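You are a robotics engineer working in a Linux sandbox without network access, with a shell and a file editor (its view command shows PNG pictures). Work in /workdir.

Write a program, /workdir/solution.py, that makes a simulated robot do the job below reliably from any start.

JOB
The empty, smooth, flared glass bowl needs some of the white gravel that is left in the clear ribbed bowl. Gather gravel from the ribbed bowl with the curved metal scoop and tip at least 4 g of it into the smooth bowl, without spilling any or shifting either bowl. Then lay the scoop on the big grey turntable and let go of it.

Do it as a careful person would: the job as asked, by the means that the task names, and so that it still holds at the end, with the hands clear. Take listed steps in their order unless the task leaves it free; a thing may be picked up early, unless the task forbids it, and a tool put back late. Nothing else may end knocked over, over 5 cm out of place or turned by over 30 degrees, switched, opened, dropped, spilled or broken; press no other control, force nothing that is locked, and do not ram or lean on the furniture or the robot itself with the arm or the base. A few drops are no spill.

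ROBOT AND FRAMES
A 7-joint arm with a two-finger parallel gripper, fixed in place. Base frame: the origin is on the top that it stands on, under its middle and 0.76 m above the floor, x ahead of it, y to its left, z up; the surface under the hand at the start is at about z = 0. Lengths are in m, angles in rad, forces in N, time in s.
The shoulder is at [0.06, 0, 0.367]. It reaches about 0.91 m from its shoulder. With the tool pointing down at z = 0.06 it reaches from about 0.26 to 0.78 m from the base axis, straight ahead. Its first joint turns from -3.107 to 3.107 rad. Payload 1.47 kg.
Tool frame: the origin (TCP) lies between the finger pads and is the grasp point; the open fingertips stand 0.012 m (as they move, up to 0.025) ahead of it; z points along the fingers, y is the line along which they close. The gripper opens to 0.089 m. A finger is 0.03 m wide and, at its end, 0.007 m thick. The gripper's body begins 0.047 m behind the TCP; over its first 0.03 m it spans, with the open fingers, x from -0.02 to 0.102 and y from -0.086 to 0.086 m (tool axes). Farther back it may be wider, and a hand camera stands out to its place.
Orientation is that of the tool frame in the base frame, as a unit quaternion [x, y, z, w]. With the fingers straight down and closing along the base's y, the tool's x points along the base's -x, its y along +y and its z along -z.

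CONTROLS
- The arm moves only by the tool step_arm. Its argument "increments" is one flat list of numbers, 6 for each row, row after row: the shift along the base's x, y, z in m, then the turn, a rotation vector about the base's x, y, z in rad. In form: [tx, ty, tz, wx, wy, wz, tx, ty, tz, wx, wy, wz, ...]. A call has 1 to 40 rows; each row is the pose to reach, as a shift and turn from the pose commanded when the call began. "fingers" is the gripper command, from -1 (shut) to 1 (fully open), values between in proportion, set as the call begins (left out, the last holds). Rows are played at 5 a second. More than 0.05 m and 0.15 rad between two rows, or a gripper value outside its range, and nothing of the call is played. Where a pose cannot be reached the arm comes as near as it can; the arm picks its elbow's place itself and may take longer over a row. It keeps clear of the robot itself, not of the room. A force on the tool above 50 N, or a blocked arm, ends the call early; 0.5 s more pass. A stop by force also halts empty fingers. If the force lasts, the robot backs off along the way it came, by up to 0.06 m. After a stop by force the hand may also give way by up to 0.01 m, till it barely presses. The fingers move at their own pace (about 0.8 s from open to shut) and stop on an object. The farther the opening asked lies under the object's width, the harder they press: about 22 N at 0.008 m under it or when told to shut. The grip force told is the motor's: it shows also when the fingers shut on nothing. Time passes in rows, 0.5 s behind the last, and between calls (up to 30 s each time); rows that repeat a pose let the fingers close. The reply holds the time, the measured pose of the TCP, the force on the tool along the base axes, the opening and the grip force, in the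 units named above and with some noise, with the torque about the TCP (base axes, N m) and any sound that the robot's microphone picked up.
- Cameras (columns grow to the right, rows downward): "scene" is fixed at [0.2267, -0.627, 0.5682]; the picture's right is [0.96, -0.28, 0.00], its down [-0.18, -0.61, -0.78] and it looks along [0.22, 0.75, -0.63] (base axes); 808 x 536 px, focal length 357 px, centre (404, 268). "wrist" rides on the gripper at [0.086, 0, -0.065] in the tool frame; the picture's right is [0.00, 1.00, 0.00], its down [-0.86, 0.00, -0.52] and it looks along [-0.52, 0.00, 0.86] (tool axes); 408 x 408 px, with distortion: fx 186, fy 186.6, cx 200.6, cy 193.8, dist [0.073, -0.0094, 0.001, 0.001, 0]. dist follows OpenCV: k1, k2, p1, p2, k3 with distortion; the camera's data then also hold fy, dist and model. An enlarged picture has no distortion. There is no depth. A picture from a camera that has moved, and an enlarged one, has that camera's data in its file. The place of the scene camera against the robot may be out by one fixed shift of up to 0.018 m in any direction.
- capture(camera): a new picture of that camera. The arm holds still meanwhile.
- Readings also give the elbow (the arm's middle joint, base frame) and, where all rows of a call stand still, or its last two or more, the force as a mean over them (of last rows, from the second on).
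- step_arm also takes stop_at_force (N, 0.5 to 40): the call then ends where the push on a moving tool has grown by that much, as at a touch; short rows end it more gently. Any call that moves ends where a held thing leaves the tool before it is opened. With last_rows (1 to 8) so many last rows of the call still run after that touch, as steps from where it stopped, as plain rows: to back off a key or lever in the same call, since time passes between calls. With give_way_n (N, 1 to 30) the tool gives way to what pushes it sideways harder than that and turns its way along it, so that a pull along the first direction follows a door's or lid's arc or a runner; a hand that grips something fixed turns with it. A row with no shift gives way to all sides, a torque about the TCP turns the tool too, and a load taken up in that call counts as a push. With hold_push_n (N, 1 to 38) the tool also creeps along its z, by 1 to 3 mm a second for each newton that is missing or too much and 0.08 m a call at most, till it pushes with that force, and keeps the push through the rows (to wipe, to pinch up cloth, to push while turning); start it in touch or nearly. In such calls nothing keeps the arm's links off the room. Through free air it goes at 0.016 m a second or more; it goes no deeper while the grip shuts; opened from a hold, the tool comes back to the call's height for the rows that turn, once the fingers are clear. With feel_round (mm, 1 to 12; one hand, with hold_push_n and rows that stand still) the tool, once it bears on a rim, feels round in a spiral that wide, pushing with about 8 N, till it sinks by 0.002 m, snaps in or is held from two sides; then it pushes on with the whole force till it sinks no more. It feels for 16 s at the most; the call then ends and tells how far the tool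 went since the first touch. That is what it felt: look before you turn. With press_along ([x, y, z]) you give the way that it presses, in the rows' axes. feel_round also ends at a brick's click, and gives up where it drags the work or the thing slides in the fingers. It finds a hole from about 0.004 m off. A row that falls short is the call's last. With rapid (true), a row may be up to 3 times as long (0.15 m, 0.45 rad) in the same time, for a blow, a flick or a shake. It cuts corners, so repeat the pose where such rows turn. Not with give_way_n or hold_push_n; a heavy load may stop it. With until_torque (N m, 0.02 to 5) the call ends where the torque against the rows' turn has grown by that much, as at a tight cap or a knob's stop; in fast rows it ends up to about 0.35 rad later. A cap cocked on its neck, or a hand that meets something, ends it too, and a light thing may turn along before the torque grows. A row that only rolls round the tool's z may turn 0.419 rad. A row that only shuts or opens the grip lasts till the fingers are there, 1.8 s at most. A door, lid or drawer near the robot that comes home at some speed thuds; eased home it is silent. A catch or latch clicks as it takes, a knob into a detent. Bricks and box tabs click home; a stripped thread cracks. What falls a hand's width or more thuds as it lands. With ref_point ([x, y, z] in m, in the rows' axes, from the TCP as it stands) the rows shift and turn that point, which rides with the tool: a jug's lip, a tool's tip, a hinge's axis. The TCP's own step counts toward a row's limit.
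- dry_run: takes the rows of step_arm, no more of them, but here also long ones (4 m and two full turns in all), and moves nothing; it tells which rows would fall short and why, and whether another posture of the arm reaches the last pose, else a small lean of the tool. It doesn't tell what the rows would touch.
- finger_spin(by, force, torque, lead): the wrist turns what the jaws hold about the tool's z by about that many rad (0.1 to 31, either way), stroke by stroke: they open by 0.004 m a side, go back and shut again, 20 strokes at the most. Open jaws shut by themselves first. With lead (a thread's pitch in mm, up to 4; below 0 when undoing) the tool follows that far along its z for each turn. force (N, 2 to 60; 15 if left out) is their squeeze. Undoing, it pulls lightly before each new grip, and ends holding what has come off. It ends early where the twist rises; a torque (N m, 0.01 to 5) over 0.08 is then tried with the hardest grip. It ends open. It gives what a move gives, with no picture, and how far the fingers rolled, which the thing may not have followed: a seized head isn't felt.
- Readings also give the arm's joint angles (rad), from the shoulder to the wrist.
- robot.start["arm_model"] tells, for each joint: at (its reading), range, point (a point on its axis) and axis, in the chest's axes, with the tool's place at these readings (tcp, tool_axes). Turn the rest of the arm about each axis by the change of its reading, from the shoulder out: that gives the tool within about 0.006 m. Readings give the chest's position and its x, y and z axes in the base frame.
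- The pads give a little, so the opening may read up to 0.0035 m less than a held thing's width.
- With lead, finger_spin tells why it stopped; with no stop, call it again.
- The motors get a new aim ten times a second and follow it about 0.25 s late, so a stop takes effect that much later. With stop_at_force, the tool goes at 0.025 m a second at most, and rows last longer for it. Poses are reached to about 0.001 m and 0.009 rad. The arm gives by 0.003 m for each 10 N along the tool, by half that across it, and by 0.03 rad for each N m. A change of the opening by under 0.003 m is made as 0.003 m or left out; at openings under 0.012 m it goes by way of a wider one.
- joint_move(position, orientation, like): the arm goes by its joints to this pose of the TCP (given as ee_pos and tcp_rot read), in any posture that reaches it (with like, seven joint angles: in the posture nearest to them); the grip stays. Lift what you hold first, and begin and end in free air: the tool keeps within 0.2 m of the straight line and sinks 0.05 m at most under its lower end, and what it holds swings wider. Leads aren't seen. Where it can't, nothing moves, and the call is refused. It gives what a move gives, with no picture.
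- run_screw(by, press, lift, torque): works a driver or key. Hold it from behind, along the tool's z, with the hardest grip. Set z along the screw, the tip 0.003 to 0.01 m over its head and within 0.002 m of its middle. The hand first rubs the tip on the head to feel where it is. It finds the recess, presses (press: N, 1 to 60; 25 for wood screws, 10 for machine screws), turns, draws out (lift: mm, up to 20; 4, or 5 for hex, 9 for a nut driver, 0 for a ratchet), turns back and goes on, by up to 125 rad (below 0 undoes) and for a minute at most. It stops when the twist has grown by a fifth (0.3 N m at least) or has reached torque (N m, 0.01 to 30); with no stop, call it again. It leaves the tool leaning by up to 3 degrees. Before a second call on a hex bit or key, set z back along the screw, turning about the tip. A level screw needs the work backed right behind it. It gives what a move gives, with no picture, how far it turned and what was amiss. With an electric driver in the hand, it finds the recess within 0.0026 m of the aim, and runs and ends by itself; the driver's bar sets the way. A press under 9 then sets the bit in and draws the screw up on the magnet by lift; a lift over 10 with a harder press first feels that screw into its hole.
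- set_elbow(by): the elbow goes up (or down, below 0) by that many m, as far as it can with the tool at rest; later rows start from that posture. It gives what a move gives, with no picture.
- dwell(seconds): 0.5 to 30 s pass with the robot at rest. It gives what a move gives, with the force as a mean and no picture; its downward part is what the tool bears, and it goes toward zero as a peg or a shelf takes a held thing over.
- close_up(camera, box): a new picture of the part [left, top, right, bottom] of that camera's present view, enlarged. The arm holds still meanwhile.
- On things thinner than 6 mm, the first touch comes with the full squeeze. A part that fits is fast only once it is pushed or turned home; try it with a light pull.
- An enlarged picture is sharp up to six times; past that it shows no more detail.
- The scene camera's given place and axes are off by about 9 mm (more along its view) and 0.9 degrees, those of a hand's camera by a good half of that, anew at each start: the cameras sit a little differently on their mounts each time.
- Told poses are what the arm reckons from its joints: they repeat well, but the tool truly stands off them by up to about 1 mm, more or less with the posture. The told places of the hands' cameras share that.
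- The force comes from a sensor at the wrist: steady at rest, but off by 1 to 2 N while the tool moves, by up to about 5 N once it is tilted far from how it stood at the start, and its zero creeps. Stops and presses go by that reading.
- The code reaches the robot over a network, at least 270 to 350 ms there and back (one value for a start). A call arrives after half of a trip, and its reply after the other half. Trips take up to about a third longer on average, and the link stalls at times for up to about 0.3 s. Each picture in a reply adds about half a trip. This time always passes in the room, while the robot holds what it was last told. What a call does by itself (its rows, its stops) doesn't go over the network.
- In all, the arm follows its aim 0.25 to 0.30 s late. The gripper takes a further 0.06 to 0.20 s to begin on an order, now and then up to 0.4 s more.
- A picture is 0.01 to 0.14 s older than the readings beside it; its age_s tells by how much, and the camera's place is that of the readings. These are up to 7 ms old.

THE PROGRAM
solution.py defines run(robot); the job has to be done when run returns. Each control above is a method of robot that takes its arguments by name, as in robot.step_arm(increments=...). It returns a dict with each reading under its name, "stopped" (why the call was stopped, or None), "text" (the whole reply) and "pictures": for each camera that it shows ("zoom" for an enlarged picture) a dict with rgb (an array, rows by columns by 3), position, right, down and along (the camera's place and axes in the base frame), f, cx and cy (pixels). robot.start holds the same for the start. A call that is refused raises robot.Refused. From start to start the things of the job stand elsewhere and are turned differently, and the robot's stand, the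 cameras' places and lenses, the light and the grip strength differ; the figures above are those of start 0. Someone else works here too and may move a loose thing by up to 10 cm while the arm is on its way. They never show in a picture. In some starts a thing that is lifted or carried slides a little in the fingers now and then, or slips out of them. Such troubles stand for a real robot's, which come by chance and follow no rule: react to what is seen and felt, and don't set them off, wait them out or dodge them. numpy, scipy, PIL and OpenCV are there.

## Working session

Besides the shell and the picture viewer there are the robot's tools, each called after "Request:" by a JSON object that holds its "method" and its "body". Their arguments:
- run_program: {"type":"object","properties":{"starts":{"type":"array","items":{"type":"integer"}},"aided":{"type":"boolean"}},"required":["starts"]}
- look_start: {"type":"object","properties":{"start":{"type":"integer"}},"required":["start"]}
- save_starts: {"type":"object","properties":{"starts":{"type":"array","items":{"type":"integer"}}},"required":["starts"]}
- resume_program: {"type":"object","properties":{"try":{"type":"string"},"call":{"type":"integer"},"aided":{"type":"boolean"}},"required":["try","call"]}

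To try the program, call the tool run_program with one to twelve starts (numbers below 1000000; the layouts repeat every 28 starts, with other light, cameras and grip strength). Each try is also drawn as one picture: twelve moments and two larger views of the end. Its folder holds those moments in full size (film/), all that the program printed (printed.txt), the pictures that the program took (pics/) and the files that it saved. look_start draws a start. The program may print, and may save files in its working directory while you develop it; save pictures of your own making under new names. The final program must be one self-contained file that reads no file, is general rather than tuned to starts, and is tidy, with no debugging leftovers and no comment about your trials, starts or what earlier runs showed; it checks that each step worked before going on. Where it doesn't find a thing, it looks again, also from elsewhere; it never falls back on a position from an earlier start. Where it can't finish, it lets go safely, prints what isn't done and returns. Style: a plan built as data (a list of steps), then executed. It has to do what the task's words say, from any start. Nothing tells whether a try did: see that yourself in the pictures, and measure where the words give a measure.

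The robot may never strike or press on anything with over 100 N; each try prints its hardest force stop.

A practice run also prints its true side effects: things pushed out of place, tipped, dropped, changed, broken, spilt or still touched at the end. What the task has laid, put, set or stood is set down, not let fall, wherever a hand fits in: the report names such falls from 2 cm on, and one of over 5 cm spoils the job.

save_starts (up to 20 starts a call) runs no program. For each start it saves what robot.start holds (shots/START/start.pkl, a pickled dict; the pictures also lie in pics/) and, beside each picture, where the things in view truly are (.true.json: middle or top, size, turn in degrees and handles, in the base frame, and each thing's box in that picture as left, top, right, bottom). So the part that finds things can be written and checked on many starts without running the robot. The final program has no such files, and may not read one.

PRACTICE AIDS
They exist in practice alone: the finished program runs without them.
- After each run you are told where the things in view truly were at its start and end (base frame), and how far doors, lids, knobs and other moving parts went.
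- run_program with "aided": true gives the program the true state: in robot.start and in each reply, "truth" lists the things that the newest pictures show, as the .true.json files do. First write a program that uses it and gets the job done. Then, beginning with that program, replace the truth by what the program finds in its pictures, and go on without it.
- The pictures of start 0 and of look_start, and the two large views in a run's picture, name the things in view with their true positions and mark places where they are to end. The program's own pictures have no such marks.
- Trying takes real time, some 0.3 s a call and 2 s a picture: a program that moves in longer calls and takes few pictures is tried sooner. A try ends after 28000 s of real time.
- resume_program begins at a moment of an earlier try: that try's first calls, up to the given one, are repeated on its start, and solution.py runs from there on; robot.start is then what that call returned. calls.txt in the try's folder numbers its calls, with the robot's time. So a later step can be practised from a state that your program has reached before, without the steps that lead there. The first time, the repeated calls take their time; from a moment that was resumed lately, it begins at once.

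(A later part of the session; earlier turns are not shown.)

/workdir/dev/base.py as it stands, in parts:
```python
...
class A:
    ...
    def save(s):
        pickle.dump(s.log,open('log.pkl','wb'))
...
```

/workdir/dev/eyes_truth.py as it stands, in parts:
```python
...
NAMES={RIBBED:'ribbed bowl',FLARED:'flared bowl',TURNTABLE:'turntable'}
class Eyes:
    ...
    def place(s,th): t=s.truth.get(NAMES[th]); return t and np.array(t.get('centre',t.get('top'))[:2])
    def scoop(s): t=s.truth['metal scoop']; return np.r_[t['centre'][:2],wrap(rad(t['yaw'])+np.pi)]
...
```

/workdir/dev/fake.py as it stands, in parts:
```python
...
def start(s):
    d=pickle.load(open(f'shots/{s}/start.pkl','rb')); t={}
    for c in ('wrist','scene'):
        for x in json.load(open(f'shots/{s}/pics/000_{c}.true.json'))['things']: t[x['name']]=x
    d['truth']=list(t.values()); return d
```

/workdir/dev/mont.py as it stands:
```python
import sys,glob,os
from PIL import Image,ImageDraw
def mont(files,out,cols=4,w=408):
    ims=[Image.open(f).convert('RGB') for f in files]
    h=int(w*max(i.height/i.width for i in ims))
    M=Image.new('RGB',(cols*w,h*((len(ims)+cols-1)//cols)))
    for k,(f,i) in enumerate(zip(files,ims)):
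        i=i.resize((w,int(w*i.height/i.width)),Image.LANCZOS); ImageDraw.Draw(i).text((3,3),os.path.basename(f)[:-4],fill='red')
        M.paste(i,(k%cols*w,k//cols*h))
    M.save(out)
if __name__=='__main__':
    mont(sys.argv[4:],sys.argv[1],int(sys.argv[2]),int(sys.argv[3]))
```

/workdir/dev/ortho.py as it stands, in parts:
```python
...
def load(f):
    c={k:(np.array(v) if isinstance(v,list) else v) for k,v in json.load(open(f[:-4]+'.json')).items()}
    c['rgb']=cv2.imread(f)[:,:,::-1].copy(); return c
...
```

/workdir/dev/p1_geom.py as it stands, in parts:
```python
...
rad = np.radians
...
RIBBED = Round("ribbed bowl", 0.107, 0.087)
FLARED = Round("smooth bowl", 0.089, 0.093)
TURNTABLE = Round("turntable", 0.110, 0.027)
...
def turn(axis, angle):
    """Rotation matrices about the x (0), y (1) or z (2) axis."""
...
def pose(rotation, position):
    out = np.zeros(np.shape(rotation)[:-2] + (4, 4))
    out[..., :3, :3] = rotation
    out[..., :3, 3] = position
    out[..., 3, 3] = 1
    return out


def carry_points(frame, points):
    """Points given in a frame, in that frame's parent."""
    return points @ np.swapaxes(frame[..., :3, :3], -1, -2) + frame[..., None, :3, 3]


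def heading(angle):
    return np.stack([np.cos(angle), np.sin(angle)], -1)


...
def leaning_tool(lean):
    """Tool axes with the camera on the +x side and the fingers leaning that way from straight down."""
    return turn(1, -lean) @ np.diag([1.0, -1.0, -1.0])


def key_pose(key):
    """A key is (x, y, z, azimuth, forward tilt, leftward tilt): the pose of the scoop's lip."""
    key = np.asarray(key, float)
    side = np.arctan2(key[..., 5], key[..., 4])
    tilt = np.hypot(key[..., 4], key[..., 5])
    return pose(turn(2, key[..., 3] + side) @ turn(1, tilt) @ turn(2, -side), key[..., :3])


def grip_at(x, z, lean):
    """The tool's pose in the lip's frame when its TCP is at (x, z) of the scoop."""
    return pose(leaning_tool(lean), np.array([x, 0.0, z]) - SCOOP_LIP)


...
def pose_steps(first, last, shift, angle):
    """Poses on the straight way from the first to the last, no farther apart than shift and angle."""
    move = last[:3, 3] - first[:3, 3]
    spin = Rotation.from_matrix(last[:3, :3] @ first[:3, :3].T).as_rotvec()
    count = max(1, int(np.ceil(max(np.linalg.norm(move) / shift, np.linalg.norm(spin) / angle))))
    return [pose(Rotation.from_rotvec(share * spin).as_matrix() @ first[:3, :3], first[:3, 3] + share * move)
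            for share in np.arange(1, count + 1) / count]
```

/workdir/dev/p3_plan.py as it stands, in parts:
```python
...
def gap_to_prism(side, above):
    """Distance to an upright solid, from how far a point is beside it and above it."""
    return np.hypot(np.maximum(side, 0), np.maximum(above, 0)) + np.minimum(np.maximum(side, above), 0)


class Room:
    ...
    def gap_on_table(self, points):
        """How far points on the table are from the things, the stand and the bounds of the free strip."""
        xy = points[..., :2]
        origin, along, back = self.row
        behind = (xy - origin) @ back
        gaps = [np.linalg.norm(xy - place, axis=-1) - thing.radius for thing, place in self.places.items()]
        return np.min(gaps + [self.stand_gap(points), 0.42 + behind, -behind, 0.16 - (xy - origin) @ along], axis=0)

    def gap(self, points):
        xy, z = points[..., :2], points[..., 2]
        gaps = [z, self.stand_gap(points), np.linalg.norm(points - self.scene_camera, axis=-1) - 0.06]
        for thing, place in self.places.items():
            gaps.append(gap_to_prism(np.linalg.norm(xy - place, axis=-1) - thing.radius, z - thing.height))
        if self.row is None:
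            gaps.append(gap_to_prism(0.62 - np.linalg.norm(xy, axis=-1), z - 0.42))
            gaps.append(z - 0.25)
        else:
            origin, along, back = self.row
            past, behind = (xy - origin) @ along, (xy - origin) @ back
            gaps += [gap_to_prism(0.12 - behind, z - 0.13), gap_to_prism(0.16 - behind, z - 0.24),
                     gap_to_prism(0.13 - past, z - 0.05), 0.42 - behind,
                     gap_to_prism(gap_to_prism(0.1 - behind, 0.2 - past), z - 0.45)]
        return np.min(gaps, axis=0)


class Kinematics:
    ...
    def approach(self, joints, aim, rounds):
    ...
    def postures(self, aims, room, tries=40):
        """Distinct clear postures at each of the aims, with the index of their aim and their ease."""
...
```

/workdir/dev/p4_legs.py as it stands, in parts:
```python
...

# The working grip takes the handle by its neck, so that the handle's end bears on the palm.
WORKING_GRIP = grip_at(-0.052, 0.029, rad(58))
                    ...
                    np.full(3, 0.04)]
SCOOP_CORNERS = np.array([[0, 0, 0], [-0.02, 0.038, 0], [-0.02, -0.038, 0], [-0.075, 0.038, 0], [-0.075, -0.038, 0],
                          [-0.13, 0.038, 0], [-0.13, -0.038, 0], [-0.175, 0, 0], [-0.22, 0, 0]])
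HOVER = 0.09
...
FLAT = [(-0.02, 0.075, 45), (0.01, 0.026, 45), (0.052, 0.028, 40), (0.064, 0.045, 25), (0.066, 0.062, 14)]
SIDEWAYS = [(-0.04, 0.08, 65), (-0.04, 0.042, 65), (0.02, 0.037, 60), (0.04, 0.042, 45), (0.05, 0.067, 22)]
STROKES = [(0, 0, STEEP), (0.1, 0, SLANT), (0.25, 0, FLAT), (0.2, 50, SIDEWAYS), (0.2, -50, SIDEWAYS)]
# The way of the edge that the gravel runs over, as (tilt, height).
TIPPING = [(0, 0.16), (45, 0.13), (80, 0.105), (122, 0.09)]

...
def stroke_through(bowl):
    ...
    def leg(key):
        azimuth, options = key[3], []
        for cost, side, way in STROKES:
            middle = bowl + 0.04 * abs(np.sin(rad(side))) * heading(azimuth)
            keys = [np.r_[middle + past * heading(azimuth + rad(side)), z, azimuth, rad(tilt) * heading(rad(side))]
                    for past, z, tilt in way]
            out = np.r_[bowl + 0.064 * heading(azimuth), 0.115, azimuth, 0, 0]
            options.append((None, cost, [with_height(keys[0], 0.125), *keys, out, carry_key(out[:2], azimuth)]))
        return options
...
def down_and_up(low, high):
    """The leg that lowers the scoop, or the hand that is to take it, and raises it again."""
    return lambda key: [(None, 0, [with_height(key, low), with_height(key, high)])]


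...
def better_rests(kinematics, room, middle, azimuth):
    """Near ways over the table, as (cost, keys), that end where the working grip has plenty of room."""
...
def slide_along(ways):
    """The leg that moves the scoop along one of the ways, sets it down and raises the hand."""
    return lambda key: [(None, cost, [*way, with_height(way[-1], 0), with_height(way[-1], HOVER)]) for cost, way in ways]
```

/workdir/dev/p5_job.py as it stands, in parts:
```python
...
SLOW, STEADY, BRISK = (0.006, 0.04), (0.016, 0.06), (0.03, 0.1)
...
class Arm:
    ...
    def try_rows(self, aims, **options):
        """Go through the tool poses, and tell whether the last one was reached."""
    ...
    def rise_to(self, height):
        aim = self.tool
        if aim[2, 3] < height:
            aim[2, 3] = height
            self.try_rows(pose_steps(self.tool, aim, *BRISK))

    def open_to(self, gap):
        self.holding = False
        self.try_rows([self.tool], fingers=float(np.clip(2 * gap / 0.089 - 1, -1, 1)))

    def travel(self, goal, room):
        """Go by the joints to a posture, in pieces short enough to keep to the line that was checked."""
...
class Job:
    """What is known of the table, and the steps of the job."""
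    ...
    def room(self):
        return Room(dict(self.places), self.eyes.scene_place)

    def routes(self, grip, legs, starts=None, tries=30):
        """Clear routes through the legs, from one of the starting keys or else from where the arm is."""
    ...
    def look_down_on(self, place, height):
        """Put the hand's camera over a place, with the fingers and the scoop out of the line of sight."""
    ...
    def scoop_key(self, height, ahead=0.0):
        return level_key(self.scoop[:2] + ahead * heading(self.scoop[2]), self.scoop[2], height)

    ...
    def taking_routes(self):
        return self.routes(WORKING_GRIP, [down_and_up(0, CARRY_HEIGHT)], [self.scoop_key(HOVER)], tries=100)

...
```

```bash
cd /workdir; grep -v over runs/013_start20/printed.txt | cut -c1-130 | head -52; python dev/mont.py /tmp/m.png 4 360 runs/013_start20/pics/*zoom.png
```

```text
TRIAL -0.052 0.028 58 0
    down [[-11, 2, -9], [21, -1, 47]] tilt 2 z 0.021 gap 0.05 [0.48, -0.12, 0.87] [0.0, 0.08, 0.05]
    shut [[-11, 0, -9], [20, -2, 48]] tilt 3 z 0.02 gap 0.0207 [0.25, -0.31, 0.6] [0.0, 0.13, 0.04]
    lift [[-11, 0, -10], [21, -2, 48]] tilt 3 z 0.192 gap 0.0207 [0.4, 0.11, -0.36] [-0.03, 0.19, -0.02]
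    steep [[-11, 0, -10], [20, -2, 48]] tilt 66 z 0.187 gap 0.0207 [0.15, -0.11, -0.78] [-0.01, 0.09, 0.0]
    dig [[-11, 0, -10], [19, -3, 48]] tilt 58 z 0.135 gap 0.0207 [2.65, -1.29, 4.81] [-0.11, -0.1, 0.01]
    dig [[-11, 0, -10], [19, -3, 48]] tilt 33 z 0.117 gap 0.0207 [1.26, -0.41, 0.57] [-0.06, -0.05, 0.01]
    out [[-11, 0, -10], [19, -2, 48]] tilt 4 z 0.139 gap 0.0207 [0.28, 0.35, -0.86] [-0.08, -0.12, 0.01]
    poured [[-11, 0, -10], [19, -3, 49]] tilt 120 z 0.24 gap 0.0207 [0.2, 0.12, -1.13] [-0.03, 0.02, -0.01]
    back [[-96, 0, 43], [-64, -3, 101]] tilt 0 z 0.021 gap 0.0597 [0.21, 0.2, 0.1] [-0.01, 0.04, 0.02]
TRIAL -0.055 0.028 58 0
    down [[-8, 1, -8], [23, -1, 50]] tilt 1 z 0.021 gap 0.0496 [0.14, 0.11, 0.74] [-0.03, 0.06, 0.01]
    shut [[-8, 0, -8], [24, -3, 50]] tilt 0 z 0.021 gap 0.0213 [0.25, 0.37, 0.67] [-0.01, 0.13, 0.02]
    lift [[-8, 0, -8], [23, -3, 49]] tilt 0 z 0.194 gap 0.0213 [0.22, 0.25, -0.7] [-0.03, 0.15, -0.01]
    steep [[-8, 0, -9], [23, -2, 49]] tilt 64 z 0.185 gap 0.0213 [-0.07, -0.01, -0.72] [0.01, 0.01, 0.01]
    dig [[-9, 0, -8], [23, -2, 50]] tilt 57 z 0.134 gap 0.0213 [3.33, -1.29, 4.86] [-0.09, -0.16, -0.02]
    dig [[-9, 0, -8], [23, -3, 50]] tilt 32 z 0.118 gap 0.0213 [1.55, -1.27, 0.53] [-0.06, -0.05, 0.02]
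    out [[-9, 0, -8], [23, -3, 49]] tilt 3 z 0.142 gap 0.0213 [0.46, 0.57, -0.98] [-0.08, -0.07, 0.04]
    poured [[-8, 0, -8], [23, -3, 50]] tilt 118 z 0.236 gap 0.0213 [0.28, 0.25, -0.79] [0.01, 0.09, -0.02]
    back [[-94, -1, 46], [-64, -3, 103]] tilt 0 z 0.021 gap 0.06 [0.42, 0.17, 0.22] [-0.04, 0.05, -0.02]
TRIAL -0.058 0.028 58 0
    down [[-6, 1, -4], [25, 0, 53]] tilt 0 z 0.021 gap 0.05 [0.22, 0.01, 0.56] [-0.02, 0.09, 0.0]
    shut [[-6, 0, -5], [26, -2, 53]] tilt 0 z 0.021 gap 0.0219 [0.04, -0.31, 0.6] [0.03, 0.06, 0.06]
    lift [[-6, 0, -5], [25, -2, 53]] tilt 0 z 0.194 gap 0.0219 [0.31, 0.04, -0.35] [-0.03, 0.19, -0.01]
    steep [[-7, 0, -4], [21, -2, 55]] tilt 68 z 0.18 gap 0.0219 [0.06, 0.01, -0.42] [0.02, 0.0, 0.01]
    dig [[-8, 0, -4], [19, -2, 56]] tilt 62 z 0.129 gap 0.0219 [4.52, -2.28, 6.87] [-0.17, -0.24, -0.01]
    dig [[-8, 0, -5], [19, -1, 55]] tilt 36 z 0.111 gap 0.0219 [3.52, -1.78, 2.31] [-0.07, -0.19, -0.03]
    out [[-8, 0, -5], [19, -2, 56]] tilt 2 z 0.135 gap 0.0219 [-0.12, 0.5, -1.29] [-0.11, -0.1, 0.07]
    poured [[-7, 0, -4], [19, -1, 56]] tilt 124 z 0.236 gap 0.0219 [0.14, 0.24, -0.64] [0.03, 0.14, -0.03]
    back [[-93, 0, 49], [-61, -2, 107]] tilt 0 z 0.021 gap 0.0604 [0.15, 0.0, 0.6] [-0.02, 0.06, 0.01]
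TRIAL -0.055 0.025 58 0
    down [[-7, 2, -7], [27, -2, 50]] tilt 4 z 0.021 gap 0.0503 [0.29, 0.25, 0.93] [-0.04, 0.13, -0.02]
    shut [[-7, 0, -7], [25, -3, 51]] tilt 5 z 0.02 gap 0.0216 [1.0, -1.53, 2.92] [-0.05, 0.05, -0.01]
    lift [[-6, 0, -7], [25, -3, 50]] tilt 4 z 0.193 gap 0.0216 [0.21, 0.18, -0.48] [-0.04, 0.18, -0.03]
    steep [[-7, 0, -6], [25, -3, 50]] tilt 64 z 0.184 gap 0.0216 [0.11, -0.25, -0.46] [0.03, 0.02, 0.01]
    dig [[-7, 0, -7], [25, -3, 50]] tilt 56 z 0.134 gap 0.0216 [3.42, -1.58, 4.37] [-0.11, -0.09, -0.01]
    dig [[-7, -1, -7], [25, -3, 51]] tilt 31 z 0.118 gap 0.0216 [1.82, -0.91, 0.93] [-0.06, -0.18, -0.04]
    out [[-7, 0, -7], [25, -2, 50]] tilt 6 z 0.143 gap 0.0216 [0.35, 0.84, -0.8] [-0.12, -0.06, 0.11]
    poured [[-7, 0, -7], [25, -2, 50]] tilt 118 z 0.234 gap 0.0216 [-0.5, 0.42, -0.54] [0.01, 0.06, 0.01]
    back [[-93, 3, 47], [-62, 0, 105]] tilt 0 z 0.021 gap 0.0597 [-0.12, 0.46, 0.42] [-0.06, 0.02, -0.04]
TRIAL -0.055 0.026 54 0
    down [[-7, 1, -8], [28, 0, 47]] tilt 0 z 0.021 gap 0.0496 [0.22, 0.49, 0.66] [-0.06, 0.07, -0.04]
    shut [[-8, 0, -8], [27, -2, 48]] tilt 0 z 0.021 gap 0.0213 [0.63, -1.54, 3.18] [-0.12, 0.05, -0.06]
    lift [[-8, 0, -8], [27, -2, 48]] tilt 1 z 0.192 gap 0.0213 [0.23, 0.1, -1.15] [-0.03, 0.07, 0.01]
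    steep [[-8, 0, -8], [25, -2, 48]] tilt 63 z 0.185 gap 0.0213 [0.09, 0.21, -0.52] [-0.02, 0.04, 0.01]
    dig [[-8, 0, -8], [23, -2, 50]] tilt 58 z 0.133 gap 0.0213 [3.49, -1.71, 4.25] [-0.12, -0.07, 0.02]
    dig [[-9, 0, -8], [22, -3, 50]] tilt 32 z 0.118 gap 0.0213 [2.06, -1.32, 1.16] [-0.04, -0.04, 0.01]
    out [[-8, 0, -7], [22, -2, 50]] tilt 3 z 0.14 gap 0.0213 [0.18, 0.46, -0.99] [-0.08, -0.1, 0.04]
    poured [[-8, 0, -7], [22, -2, 51]] tilt 119 z 0.237 gap 0.0213 [-0.12, 0.24, -0.42] [0.03, 0.12, 0.01]
    back [[-92, -2, 53], [-57, -3, 108]] tilt 0 z 0.021 gap 0.06 [0.34, 0.44, 0.67] [-0.05, 0.08, -0.03]
TRIAL -0.055 0.03 63 0
    down [[-10, 1, -6], [16, -2, 55]] tilt 4 z 0.02 gap 0.05 [0.31, 0.28, 0.34] [-0.04, 0.08, -0.04]
```

View /tmp/m.png

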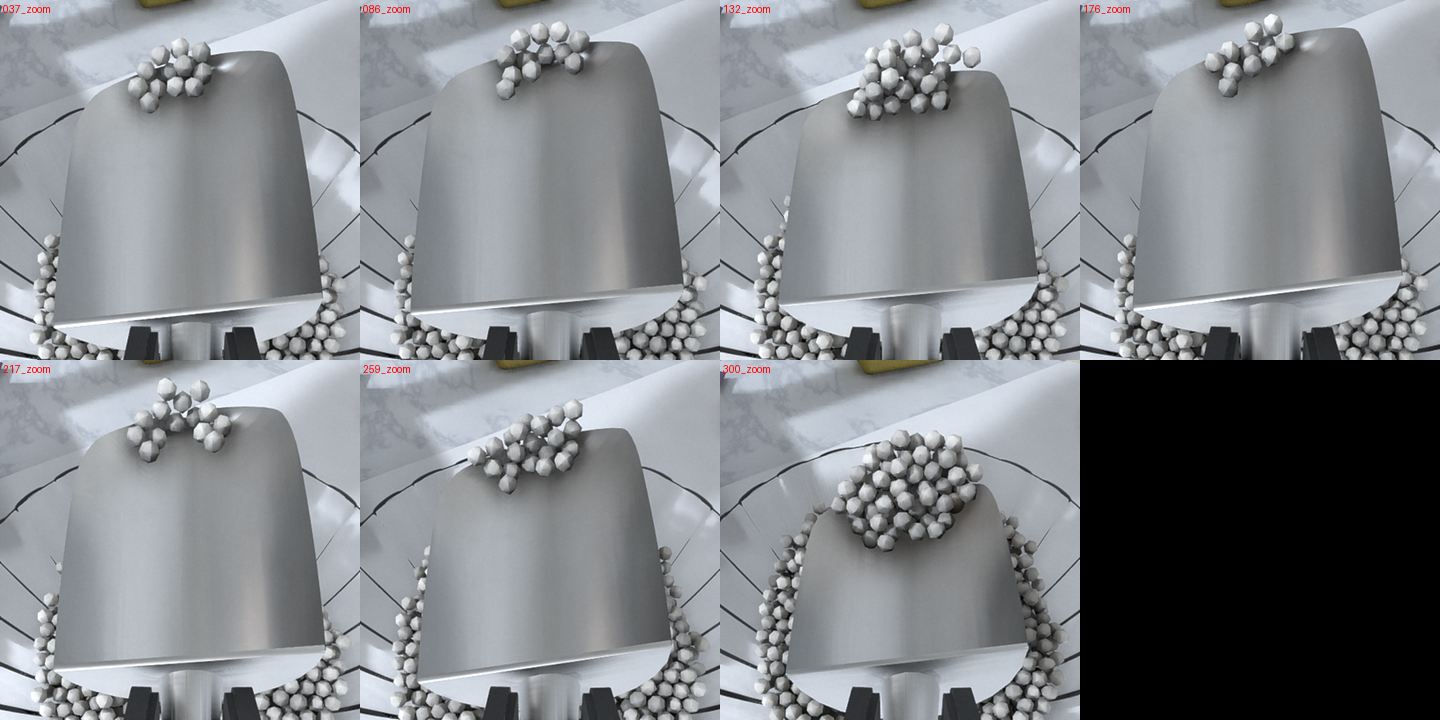

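View /workdir/runs/013_start20/film.png

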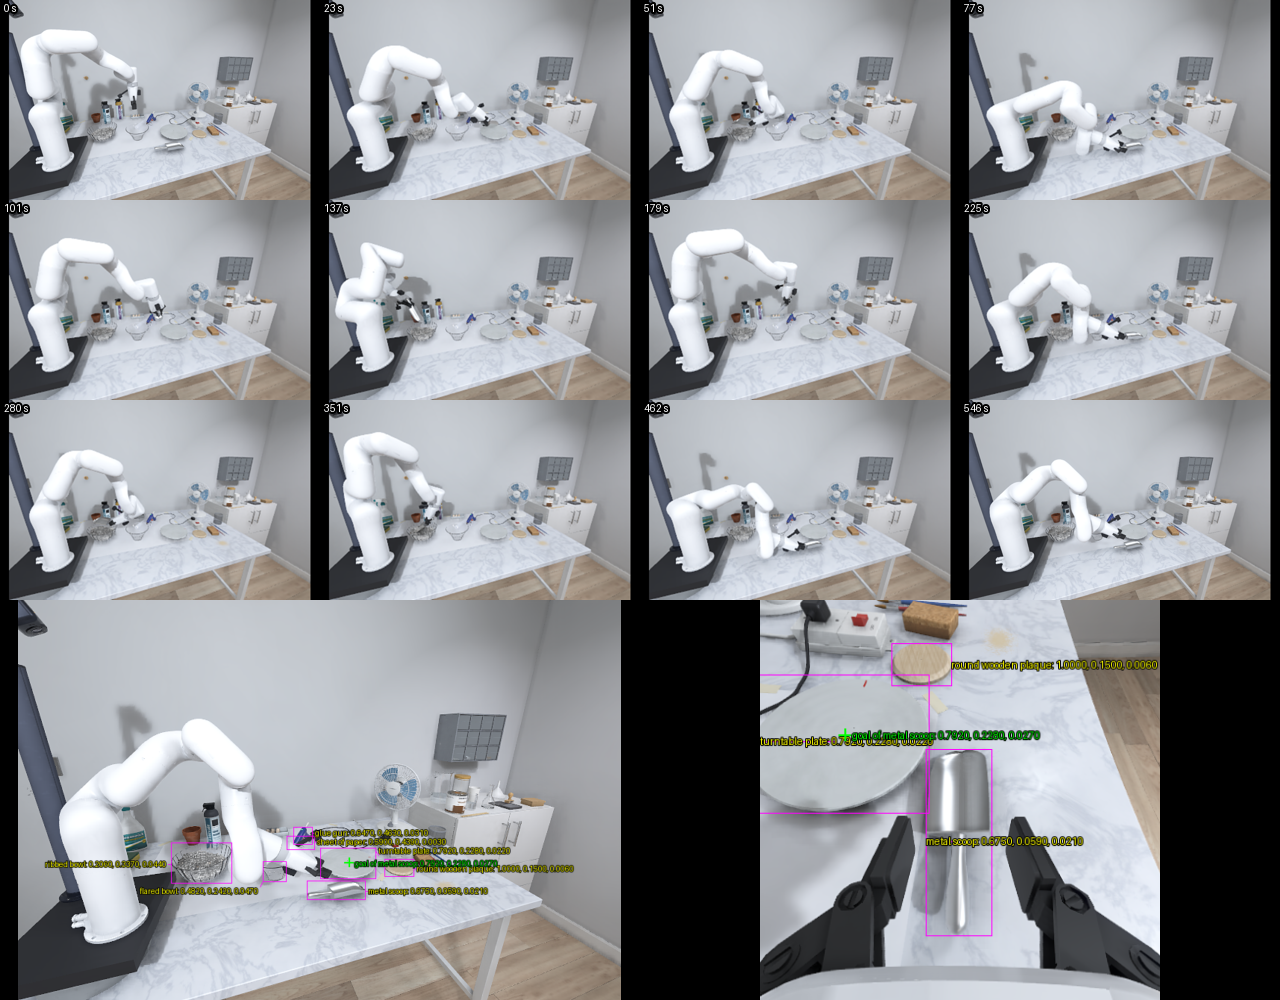

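```bash
cd /workdir; ls runs/013_start20/film; grep -rl "small ball" shots runs/*/*.txt 2>/dev/null | head; python - <<'E'
import json,glob,collections
c=collections.Counter()
for f in glob.glob('shots/*/pics/*.true.json'):
    for t in json.load(open(f))['things']: c[t['name']]+=1
print(c)
E
```

```text
00_0s.png
01_23s.png
02_51s.png
03_77s.png
04_101s.png
05_137s.png
06_179s.png
07_225s.png
08_280s.png
09_351s.png
10_462s.png
11_546s.png
Counter({'metal scoop': 52, 'ribbed bowl': 52, 'flared bowl': 52, 'turntable': 52, 'wire stand': 20, 'glue gun': 20, 'sheet of paper': 18, 'loaded glue stick': 18, 'turntable plate': 18, 'glue gun trigger': 14, 'black spray paint can': 12, 'round wooden plaque': 10, 'glue gun cord': 8, 'glue gun plug': 8, 'outlet switch': 8, 'desk fan vanes': 6, 'desk fan speed dial': 6, 'gold spray paint can': 6, 'small clay pot': 6, 'large wooden ball': 6, 'sanding block': 4, 'black can trigger': 4, 'gold can trigger': 4, 'bag of wooden balls': 2})
```

```bash
cd /workdir; python - <<'E'
from PIL import Image
a=Image.open('runs/013_start20/pics/300_zoom.png').convert('RGB').resize((700,700),Image.LANCZOS)
b=Image.open('runs/013_start20/film/00_0s.png').convert('RGB'); c=Image.open('runs/013_start20/film/10_462s.png').convert('RGB'); print(b.size)
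M=Image.new('RGB',(1600,700)); M.paste(a,(0,0))
for i,im in enumerate((b,c)): M.paste(im.crop((190,270,490,386)).resize((900,348),Image.LANCZOS),(700,350*i))
M.save('/tmp/m.png')
E
cd runs/012_start20/pics; python ../../../dev/mont.py /tmp/m2.png 5 326 003_wrist.png 004_zoom.png 005_zoom.png 006_zoom.png 008_zoom.png 010_wrist.png 011_zoom.png 012_zoom.png 013_zoom.png 014_zoom.png 018_wrist.png 019_zoom.png 020_zoom.png 021_zoom.png 022_zoom.png
```

```text
(640, 400)
```

View /tmp/m.png

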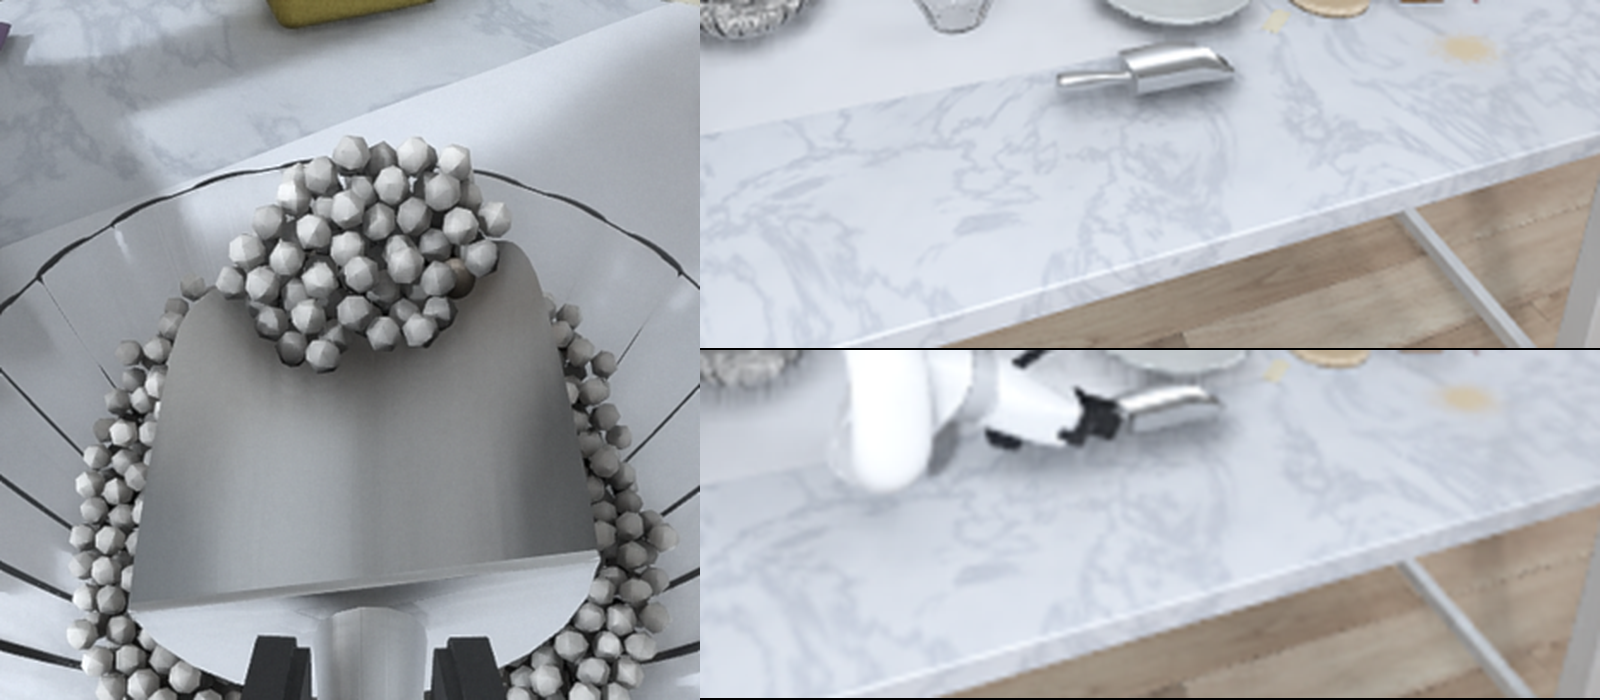

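View /tmp/m2.png

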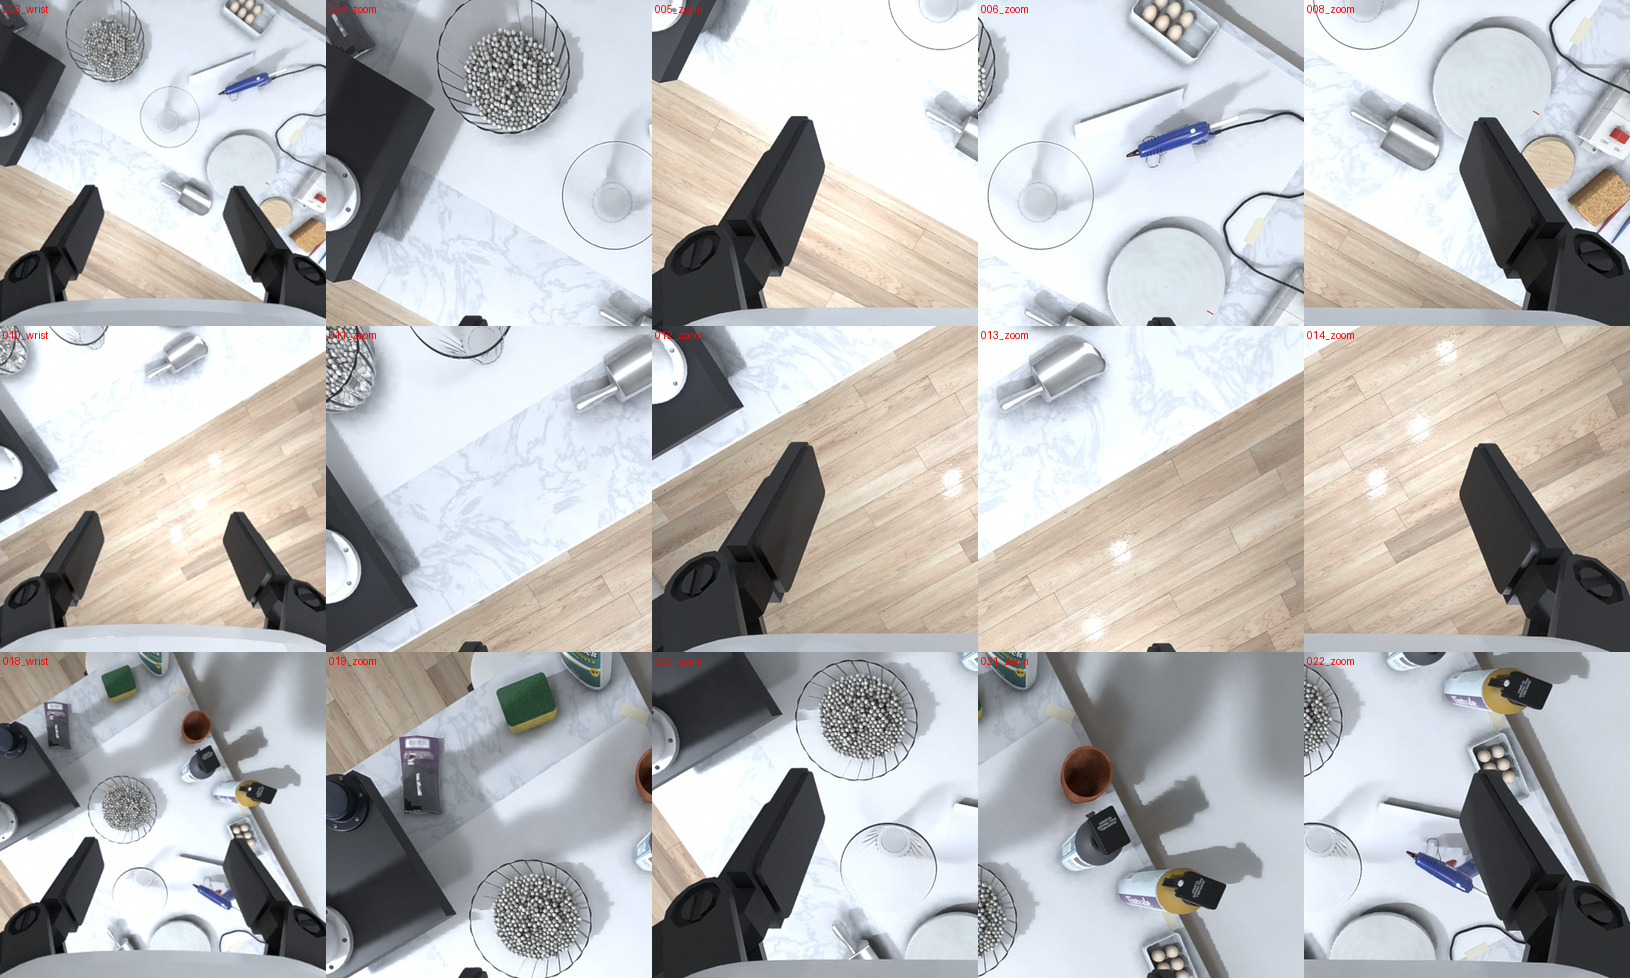

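```bash
cd /workdir; cat > dev/e10.py <<'E'

def run(robot):
    J=Job(robot); E=J.eyes; A=J.arm
    for th in NAMES: J.places[th]=E.place(th)
    c=J.places[RIBBED]; A.open_to(0.089)
    def shot():
        cam=robot.capture(camera='wrist')['pictures']['wrist']; d=np.r_[c,.025]-cam['position']; u=np.array([d@cam['right'],d@cam['down']])/(d@cam['along'])*cam['f']+[cam['cx'],cam['cy']]
        h=0.095*186/(d@cam['along']); robot.close_up(camera='wrist',box=[int(x) for x in np.clip([u[0]-h,u[1]-h,u[0]+h,u[1]+h],0,408)])
    J.look_down_on(c,0.25); shot()
    for az in rad([0,60,110,150,190]):
        R=turn(2,az)@leaning_tool(rad(82)); T=pose(R,np.r_[c-0.15*heading(az),0.06])
        R=turn(2,az)@leaning_tool(rad(75)); T=pose(R,np.r_[c-0.16*heading(az),0.05])
        q,_,e=J.kinematics.postures(T[None],J.room,100); print(az,e[:1])
        if len(q):
            T2=T.copy(); T2[2,3]+=0.12; q2=J.kinematics.approach(q[:1],T2,10)[0]
            if A.travel(q2,J.room): A.try_rows(pose_steps(A.tool,T,*BRISK)); shot(); A.rise_to(.17)
E
cat dev/p1_geom.py dev/eyes_truth.py dev/p3_plan.py dev/p4_legs.py dev/p5_job.py dev/e10.py > solution.py
```

```text
(no output)
```

Request:
{"method": "run_program", "body": {"starts": [20,26], "aided": true}}

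```text
start 20: the program ran to its end; ended at 16 s after 11 calls; force stops 0; side effects: none; picture: runs/014_start20/film.png
truly, at the start (base frame, m): metal scoop middle [0.677, 0.043, 0.021], turned 179.0 degrees; ribbed bowl middle [0.217, 0.332, 0.044], turned 96.0 degrees; flared bowl middle [0.482, 0.242, 0.047], turned 14.0 degrees; turntable top [0.792, 0.228, 0.027], turned 0.0 degrees; sheet of paper middle [0.59, 0.439, 0.003], its own corners [[0.468, 0.402, 0.016], [0.572, 0.311, 0.001], [0.715, 0.473, 0.001], [0.612, 0.563, 0.018]], 100% lying open; loaded glue stick middle [0.666, 0.482, 0.092], slid to 0.03 (shut 0.0, open 0.1); wire stand middle [0.629, 0.444, 0.015], turned to -0.0 degrees (shut 0.0, open 60.0); glue gun middle [0.647, 0.463, 0.031], turned 45.0 degrees; turntable plate middle [0.792, 0.228, 0.022], turned to 0.0 degrees (shut 0.0, open 360.0)
truly, at the end (base frame, m): metal scoop middle [0.677, 0.043, 0.021], turned 179.0 degrees; ribbed bowl middle [0.217, 0.332, 0.044], turned 96.0 degrees; flared bowl middle [0.482, 0.242, 0.047], turned 14.0 degrees; turntable top [0.792, 0.228, 0.027], turned 0.0 degrees; black spray paint can middle [0.22, 0.59, 0.114], turned 0.0 degrees; black can trigger middle [0.189, 0.59, 0.201], turned to -0.0 degrees (shut 0.0, open 17.0); sheet of paper middle [0.59, 0.439, 0.003], its own corners [[0.468, 0.402, 0.016], [0.572, 0.311, 0.001], [0.715, 0.473, 0.001], [0.612, 0.563, 0.018]], 100% lying open; bag of wooden balls middle [-0.134, 0.272, 0.007], its own corners [[-0.092, 0.203, 0.006], [-0.054, 0.267, 0.004], [-0.175, 0.34, 0.007], [-0.213, 0.276, 0.008]], 96% lying open
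truly, parts that move: loaded glue stick slides from 0 (shut) to 100 (open) mm: 30 at the start, 30 to 30 on the way, 30 at the end; wire stand turns from 0 (shut) to 60 (open) degrees: -0 at the start, -0 to -0 on the way, -0 at the end; turntable plate turns from 0 (shut) to 360 (open) degrees: 0 at the start, 0 to 0 on the way, 0 at the end; black can trigger turns from 0 (shut) to 17 (open) degrees: -0 at the start, -0 to -0 on the way, -0 at the end
0.0 []
1.0471975511965976 []
1.9198621771937625 [0.45029184]
2.6179938779914944 []
3.3161255787892263 []

start 26: the program ran to its end; ended at 21 s after 14 calls; force stops 0; side effects: none; picture: runs/014_start26/film.png
truly, at the start (base frame, m): metal scoop middle [0.728, -0.078, 0.021], turned -95.0 degrees; ribbed bowl middle [0.287, 0.244, 0.044], turned -172.0 degrees; flared bowl middle [0.56, 0.189, 0.047], turned -75.0 degrees; turntable top [0.842, 0.228, 0.027], turned 0.0 degrees
truly, at the end (base frame, m): metal scoop middle [0.728, -0.078, 0.021], turned -95.0 degrees; ribbed bowl middle [0.287, 0.244, 0.044], turned -172.0 degrees; flared bowl middle [0.56, 0.189, 0.047], turned -75.0 degrees; turntable top [0.842, 0.228, 0.027], turned 0.0 degrees
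truly, parts that move: turntable plate turns from 0 (shut) to 360 (open) degrees: 0 at the start, 0 to 0 on the way, 0 at the end
0.0 []
1.0471975511965976 []
1.9198621771937625 [0.45029184]
2.6179938779914944 []
3.3161255787892263 []
```

```bash
cd /workdir; python dev/mont.py /tmp/m.png 2 700 runs/014_start20/pics/*zoom.png runs/014_start26/pics/*zoom.png
```

```text
(no output)
```

View /tmp/m.png

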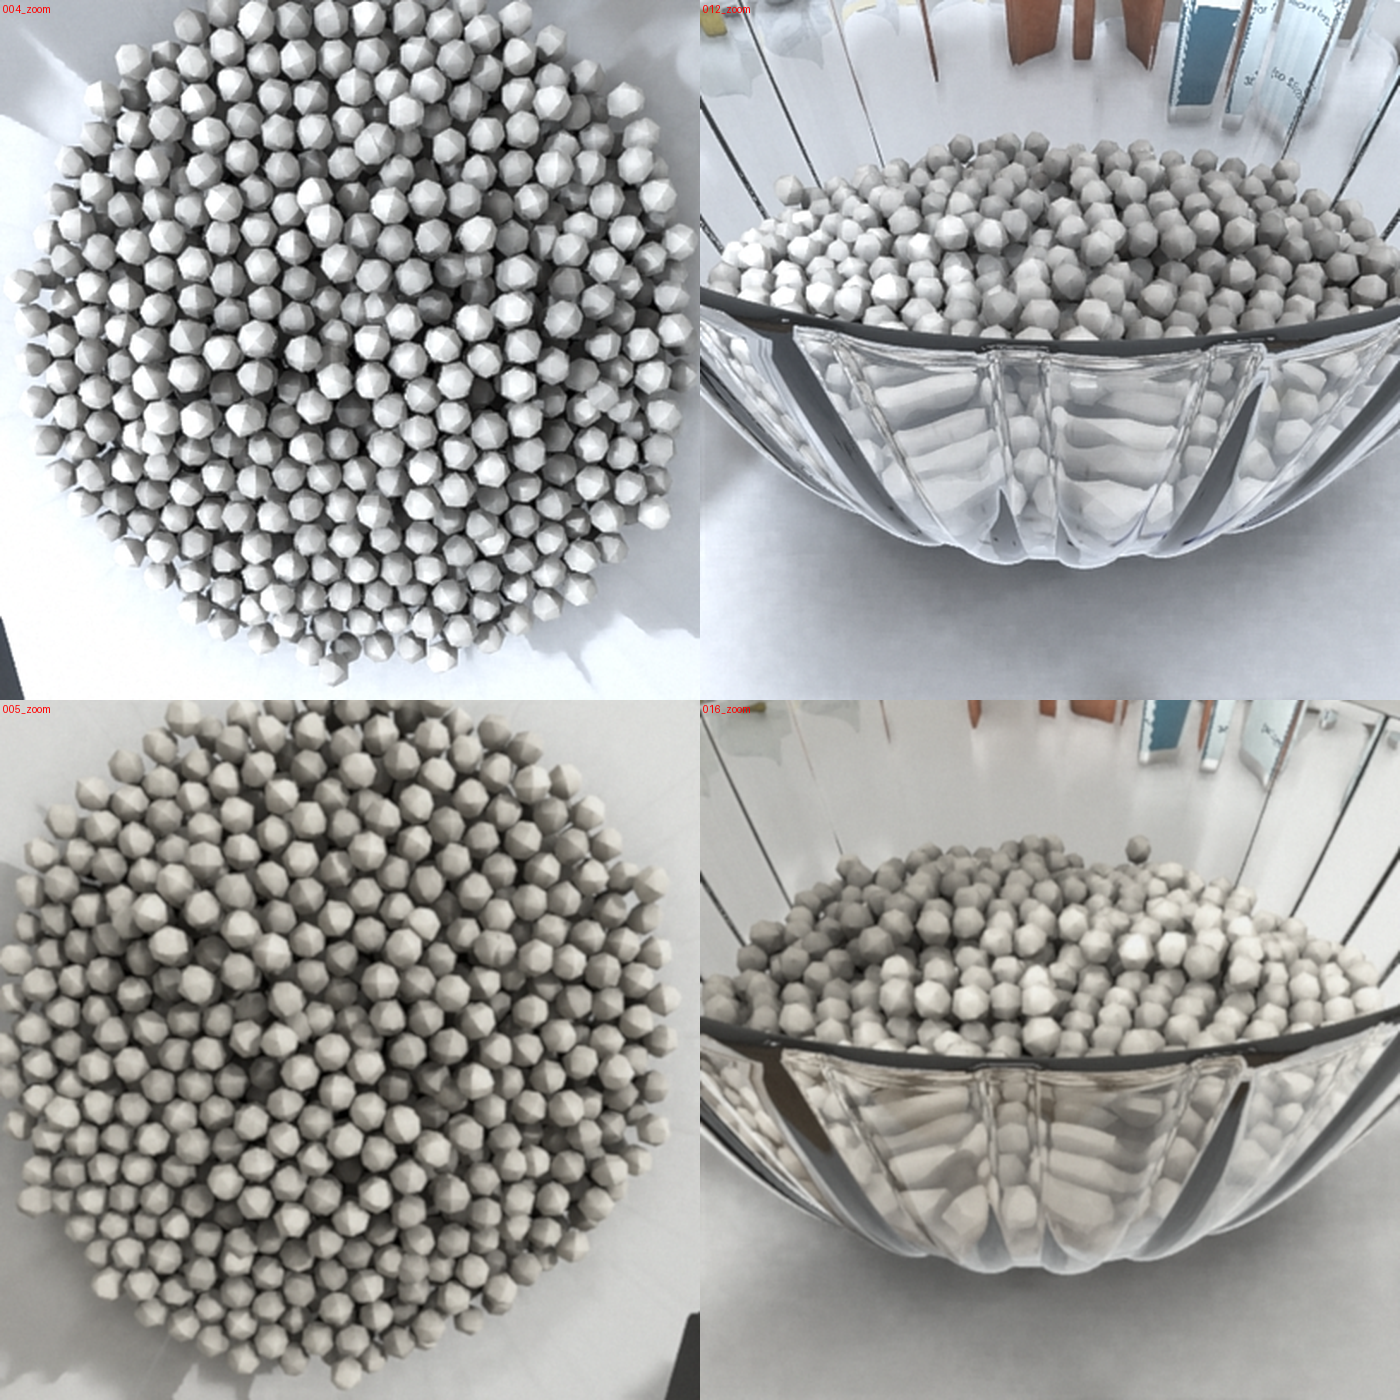

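```bash
cd /workdir; python - <<'E'
s=open('dev/p4_legs.py').read()
a=s.index("# The working grip takes"); b=s.index("SCOOP_CORNERS")
s=s[:a]+'''# The working grip takes the handle at its bulge, so that the handle's end bears on the palm.
WORKING_GRIP = grip_at(-0.055, 0.028, rad(60))
HELD = WORKING_GRIP
# Grips that only serve to turn the scoop on the table, the best first: (place on the handle, lean, camera's side).
TURNING_GRIPS = [grip_at(x, 0.028, rad(lean)) @ pose(turn(2, rad(roll)), np.zeros(3)) for x, lean, roll in (
    (-0.085, 25, 0), (-0.085, 0, 0), (-0.085, -20, 180), (-0.085, 0, 180), (-0.085, 45, 0), (-0.085, -40, 180),
    (-0.05, 0, 0), (-0.05, -20, 180))]
SCOOP_BALLS = np.c_[carry_points(np.linalg.inv(WORKING_GRIP), np.array([[x, 0, 0.018] for x in (-0.025, -0.065, -0.105)])),
                    np.full(3, 0.04)]
'''+s[b:]
a=s.index("STEEP = "); b=s.index("STROKES = ")
s=s[:a]+'''STEEP = [(-0.04, 0.075, 68), (-0.04, 0.034, 68), (0.015, 0.029, 60), (0.043, 0.037, 35), (0.056, 0.058, 14)]
SLANT = [(-0.04, 0.075, 55), (-0.037, 0.033, 55), (0.02, 0.028, 50), (0.047, 0.037, 33), (0.058, 0.058, 14)]
SIDEWAYS = [(-0.04, 0.085, 65), (-0.04, 0.046, 65), (0.017, 0.041, 60), (0.037, 0.046, 45), (0.047, 0.069, 22)]
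'''+s[b:]
s=s.replace("(0.25, 0, FLAT), ","").replace("(122, 0.09)","(125, 0.09)").replace("0.064 * heading(azimuth), 0.115","0.06 * heading(azimuth), 0.115")
open('dev/p4_legs.py','w').write(s)
s=open('dev/p3_plan.py').read()
s=s.replace('''            gaps.append(gap_to_prism(0.62 - np.linalg.norm(xy, axis=-1), z - 0.42))
            gaps.append(z - 0.25)
''','''            far = np.linalg.norm(xy, axis=-1)
            gaps += [z - 0.25, gap_to_prism(0.55 - far, z - 0.42), 0.69 - far]
''')
open('dev/p3_plan.py','w').write(s)
E
cat > dev/t_pres2.py <<'E'
import sys,time,types,collections; sys.path.insert(0,'dev'); import fake
exec(''.join(open(f'dev/{n}.py').read() for n in ('p1_geom','p3_plan','p4_legs','p5_job')))
def thing(rep,name):
    for t in rep['truth']:
        if t['name']==name: return t
rng=np.random.default_rng(0)
for s in map(int,sys.argv[2:]):
    st=fake.start(s); Eyes=lambda r: types.SimpleNamespace(scene_place=np.array(st['pictures']['scene']['position']))
    J=Job(types.SimpleNamespace(start=st))
    J.places={RIBBED:np.array(thing(st,'ribbed bowl')['centre'][:2]),FLARED:np.array(thing(st,'flared bowl')['centre'][:2]),TURNTABLE:np.array(thing(st,'turntable')['top'][:2])}
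    sc=thing(st,'metal scoop'); out=[]
    while len(out)<int(sys.argv[1]):
        J.scoop=np.r_[sc['centre'][:2]+rng.uniform(.05,.1)*heading(rng.uniform(0,7)),rad(sc['yaw']+rng.uniform(-25,25))+np.pi]
        if J.room.gap_on_table(carry_points(key_pose(J.scoop_key(0)),SCOOP_CORNERS)).min()<-0.005: continue
        if any(r.ease>.35 for r in J.taking_routes()): out.append('d'); continue
        b=better_rests(J.kinematics,J.room,J.scoop[:2],J.scoop[2]); legs=[down_and_up(0,.008),slide_along(b)]
        for i,g in enumerate(TURNING_GRIPS):
            if J.routes(g,legs,[J.scoop_key(HOVER)]): out.append(str(i)); break
        else: out.append('NONE(%d %s g%.3f)'%(len(b),(J.scoop*[1,1,57.3]).round(2),J.room.gap_on_table(carry_points(key_pose(J.scoop_key(0)),SCOOP_CORNERS)).min()))
    print(s,*out,flush=True)
E
(OMP_NUM_THREADS=1 python dev/t_pres2.py 14 0 1 2 3 4 5 6 7 9 11 12 13 14 > /tmp/a.txt &  OMP_NUM_THREADS=1 python dev/t_pres2.py 14 15 16 17 18 19 20 21 22 23 24 25 26 27 > /tmp/b.txt; wait); cat /tmp/a.txt /tmp/b.txt
```

```text
0 d d d d d d d d d d d d d d
1 0 0 0 0 0 0 0 0 0 0 0 0 0 d
2 d d d d d d d d d d d d d d
3 d d d d d d d d d d d d d d
4 0 d d d 0 0 d d d 0 d d d d
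5 d d d d d 0 d d d d 1 d d d
6 1 d 0 0 1 2 2 0 1 2 1 0 0 1
7 0 0 0 d 0 0 0 0 0 d 0 0 0 d
9 2 1 2 1 0 2 1 1 2 1 2 1 1 0
11 2 2 5 d d 0 0 NONE(14 [ 2.5000e-01 -4.0000e-02  3.3066e+02] g-0.003) 1 0 1 0 0 0
12 0 0 2 0 2 0 0 1 2 1 2 1 2 0
13 0 0 d d 0 1 0 0 d 1 1 0 0 2
14 0 1 0 1 0 1 2 1 2 1 1 1 2 1
15 0 d d 0 d d d d d d 0 d d 0
16 0 0 d 0 d 0 0 d 0 0 0 0 d 0
17 d d 0 d d 0 0 0 0 0 0 0 d 0
18 d 0 d d d 0 0 d d 0 d 0 d d
19 d d d d d d d d d d d d 0 d
20 d d d d d d d d d d d 0 2 1
21 0 1 0 NONE(0 [ 0.28  0.16 12.57] g0.022) 0 0 2 1 d 0 2 1 0 0
22 d d d d d d d d d d d d d d
23 1 d d d d d 0 d d d 0 d d d
24 0 0 0 d d 0 d 0 0 d d 0 d d
25 0 1 0 1 0 0 0 0 d 0 0 d 0 0
26 d 0 2 1 NONE(30 [ 8.000e-01 -7.000e-02  9.758e+01] g0.012) 0 1 0 0 d NONE(24 [ 0.82 -0.08 63.78] g0.007) d NONE(30 [ 8.100e-01 -3.000e-02  9.907e+01] g0.047) 0
27 1 0 0 0 0 0 0 0 1 0 d 1 d d
```

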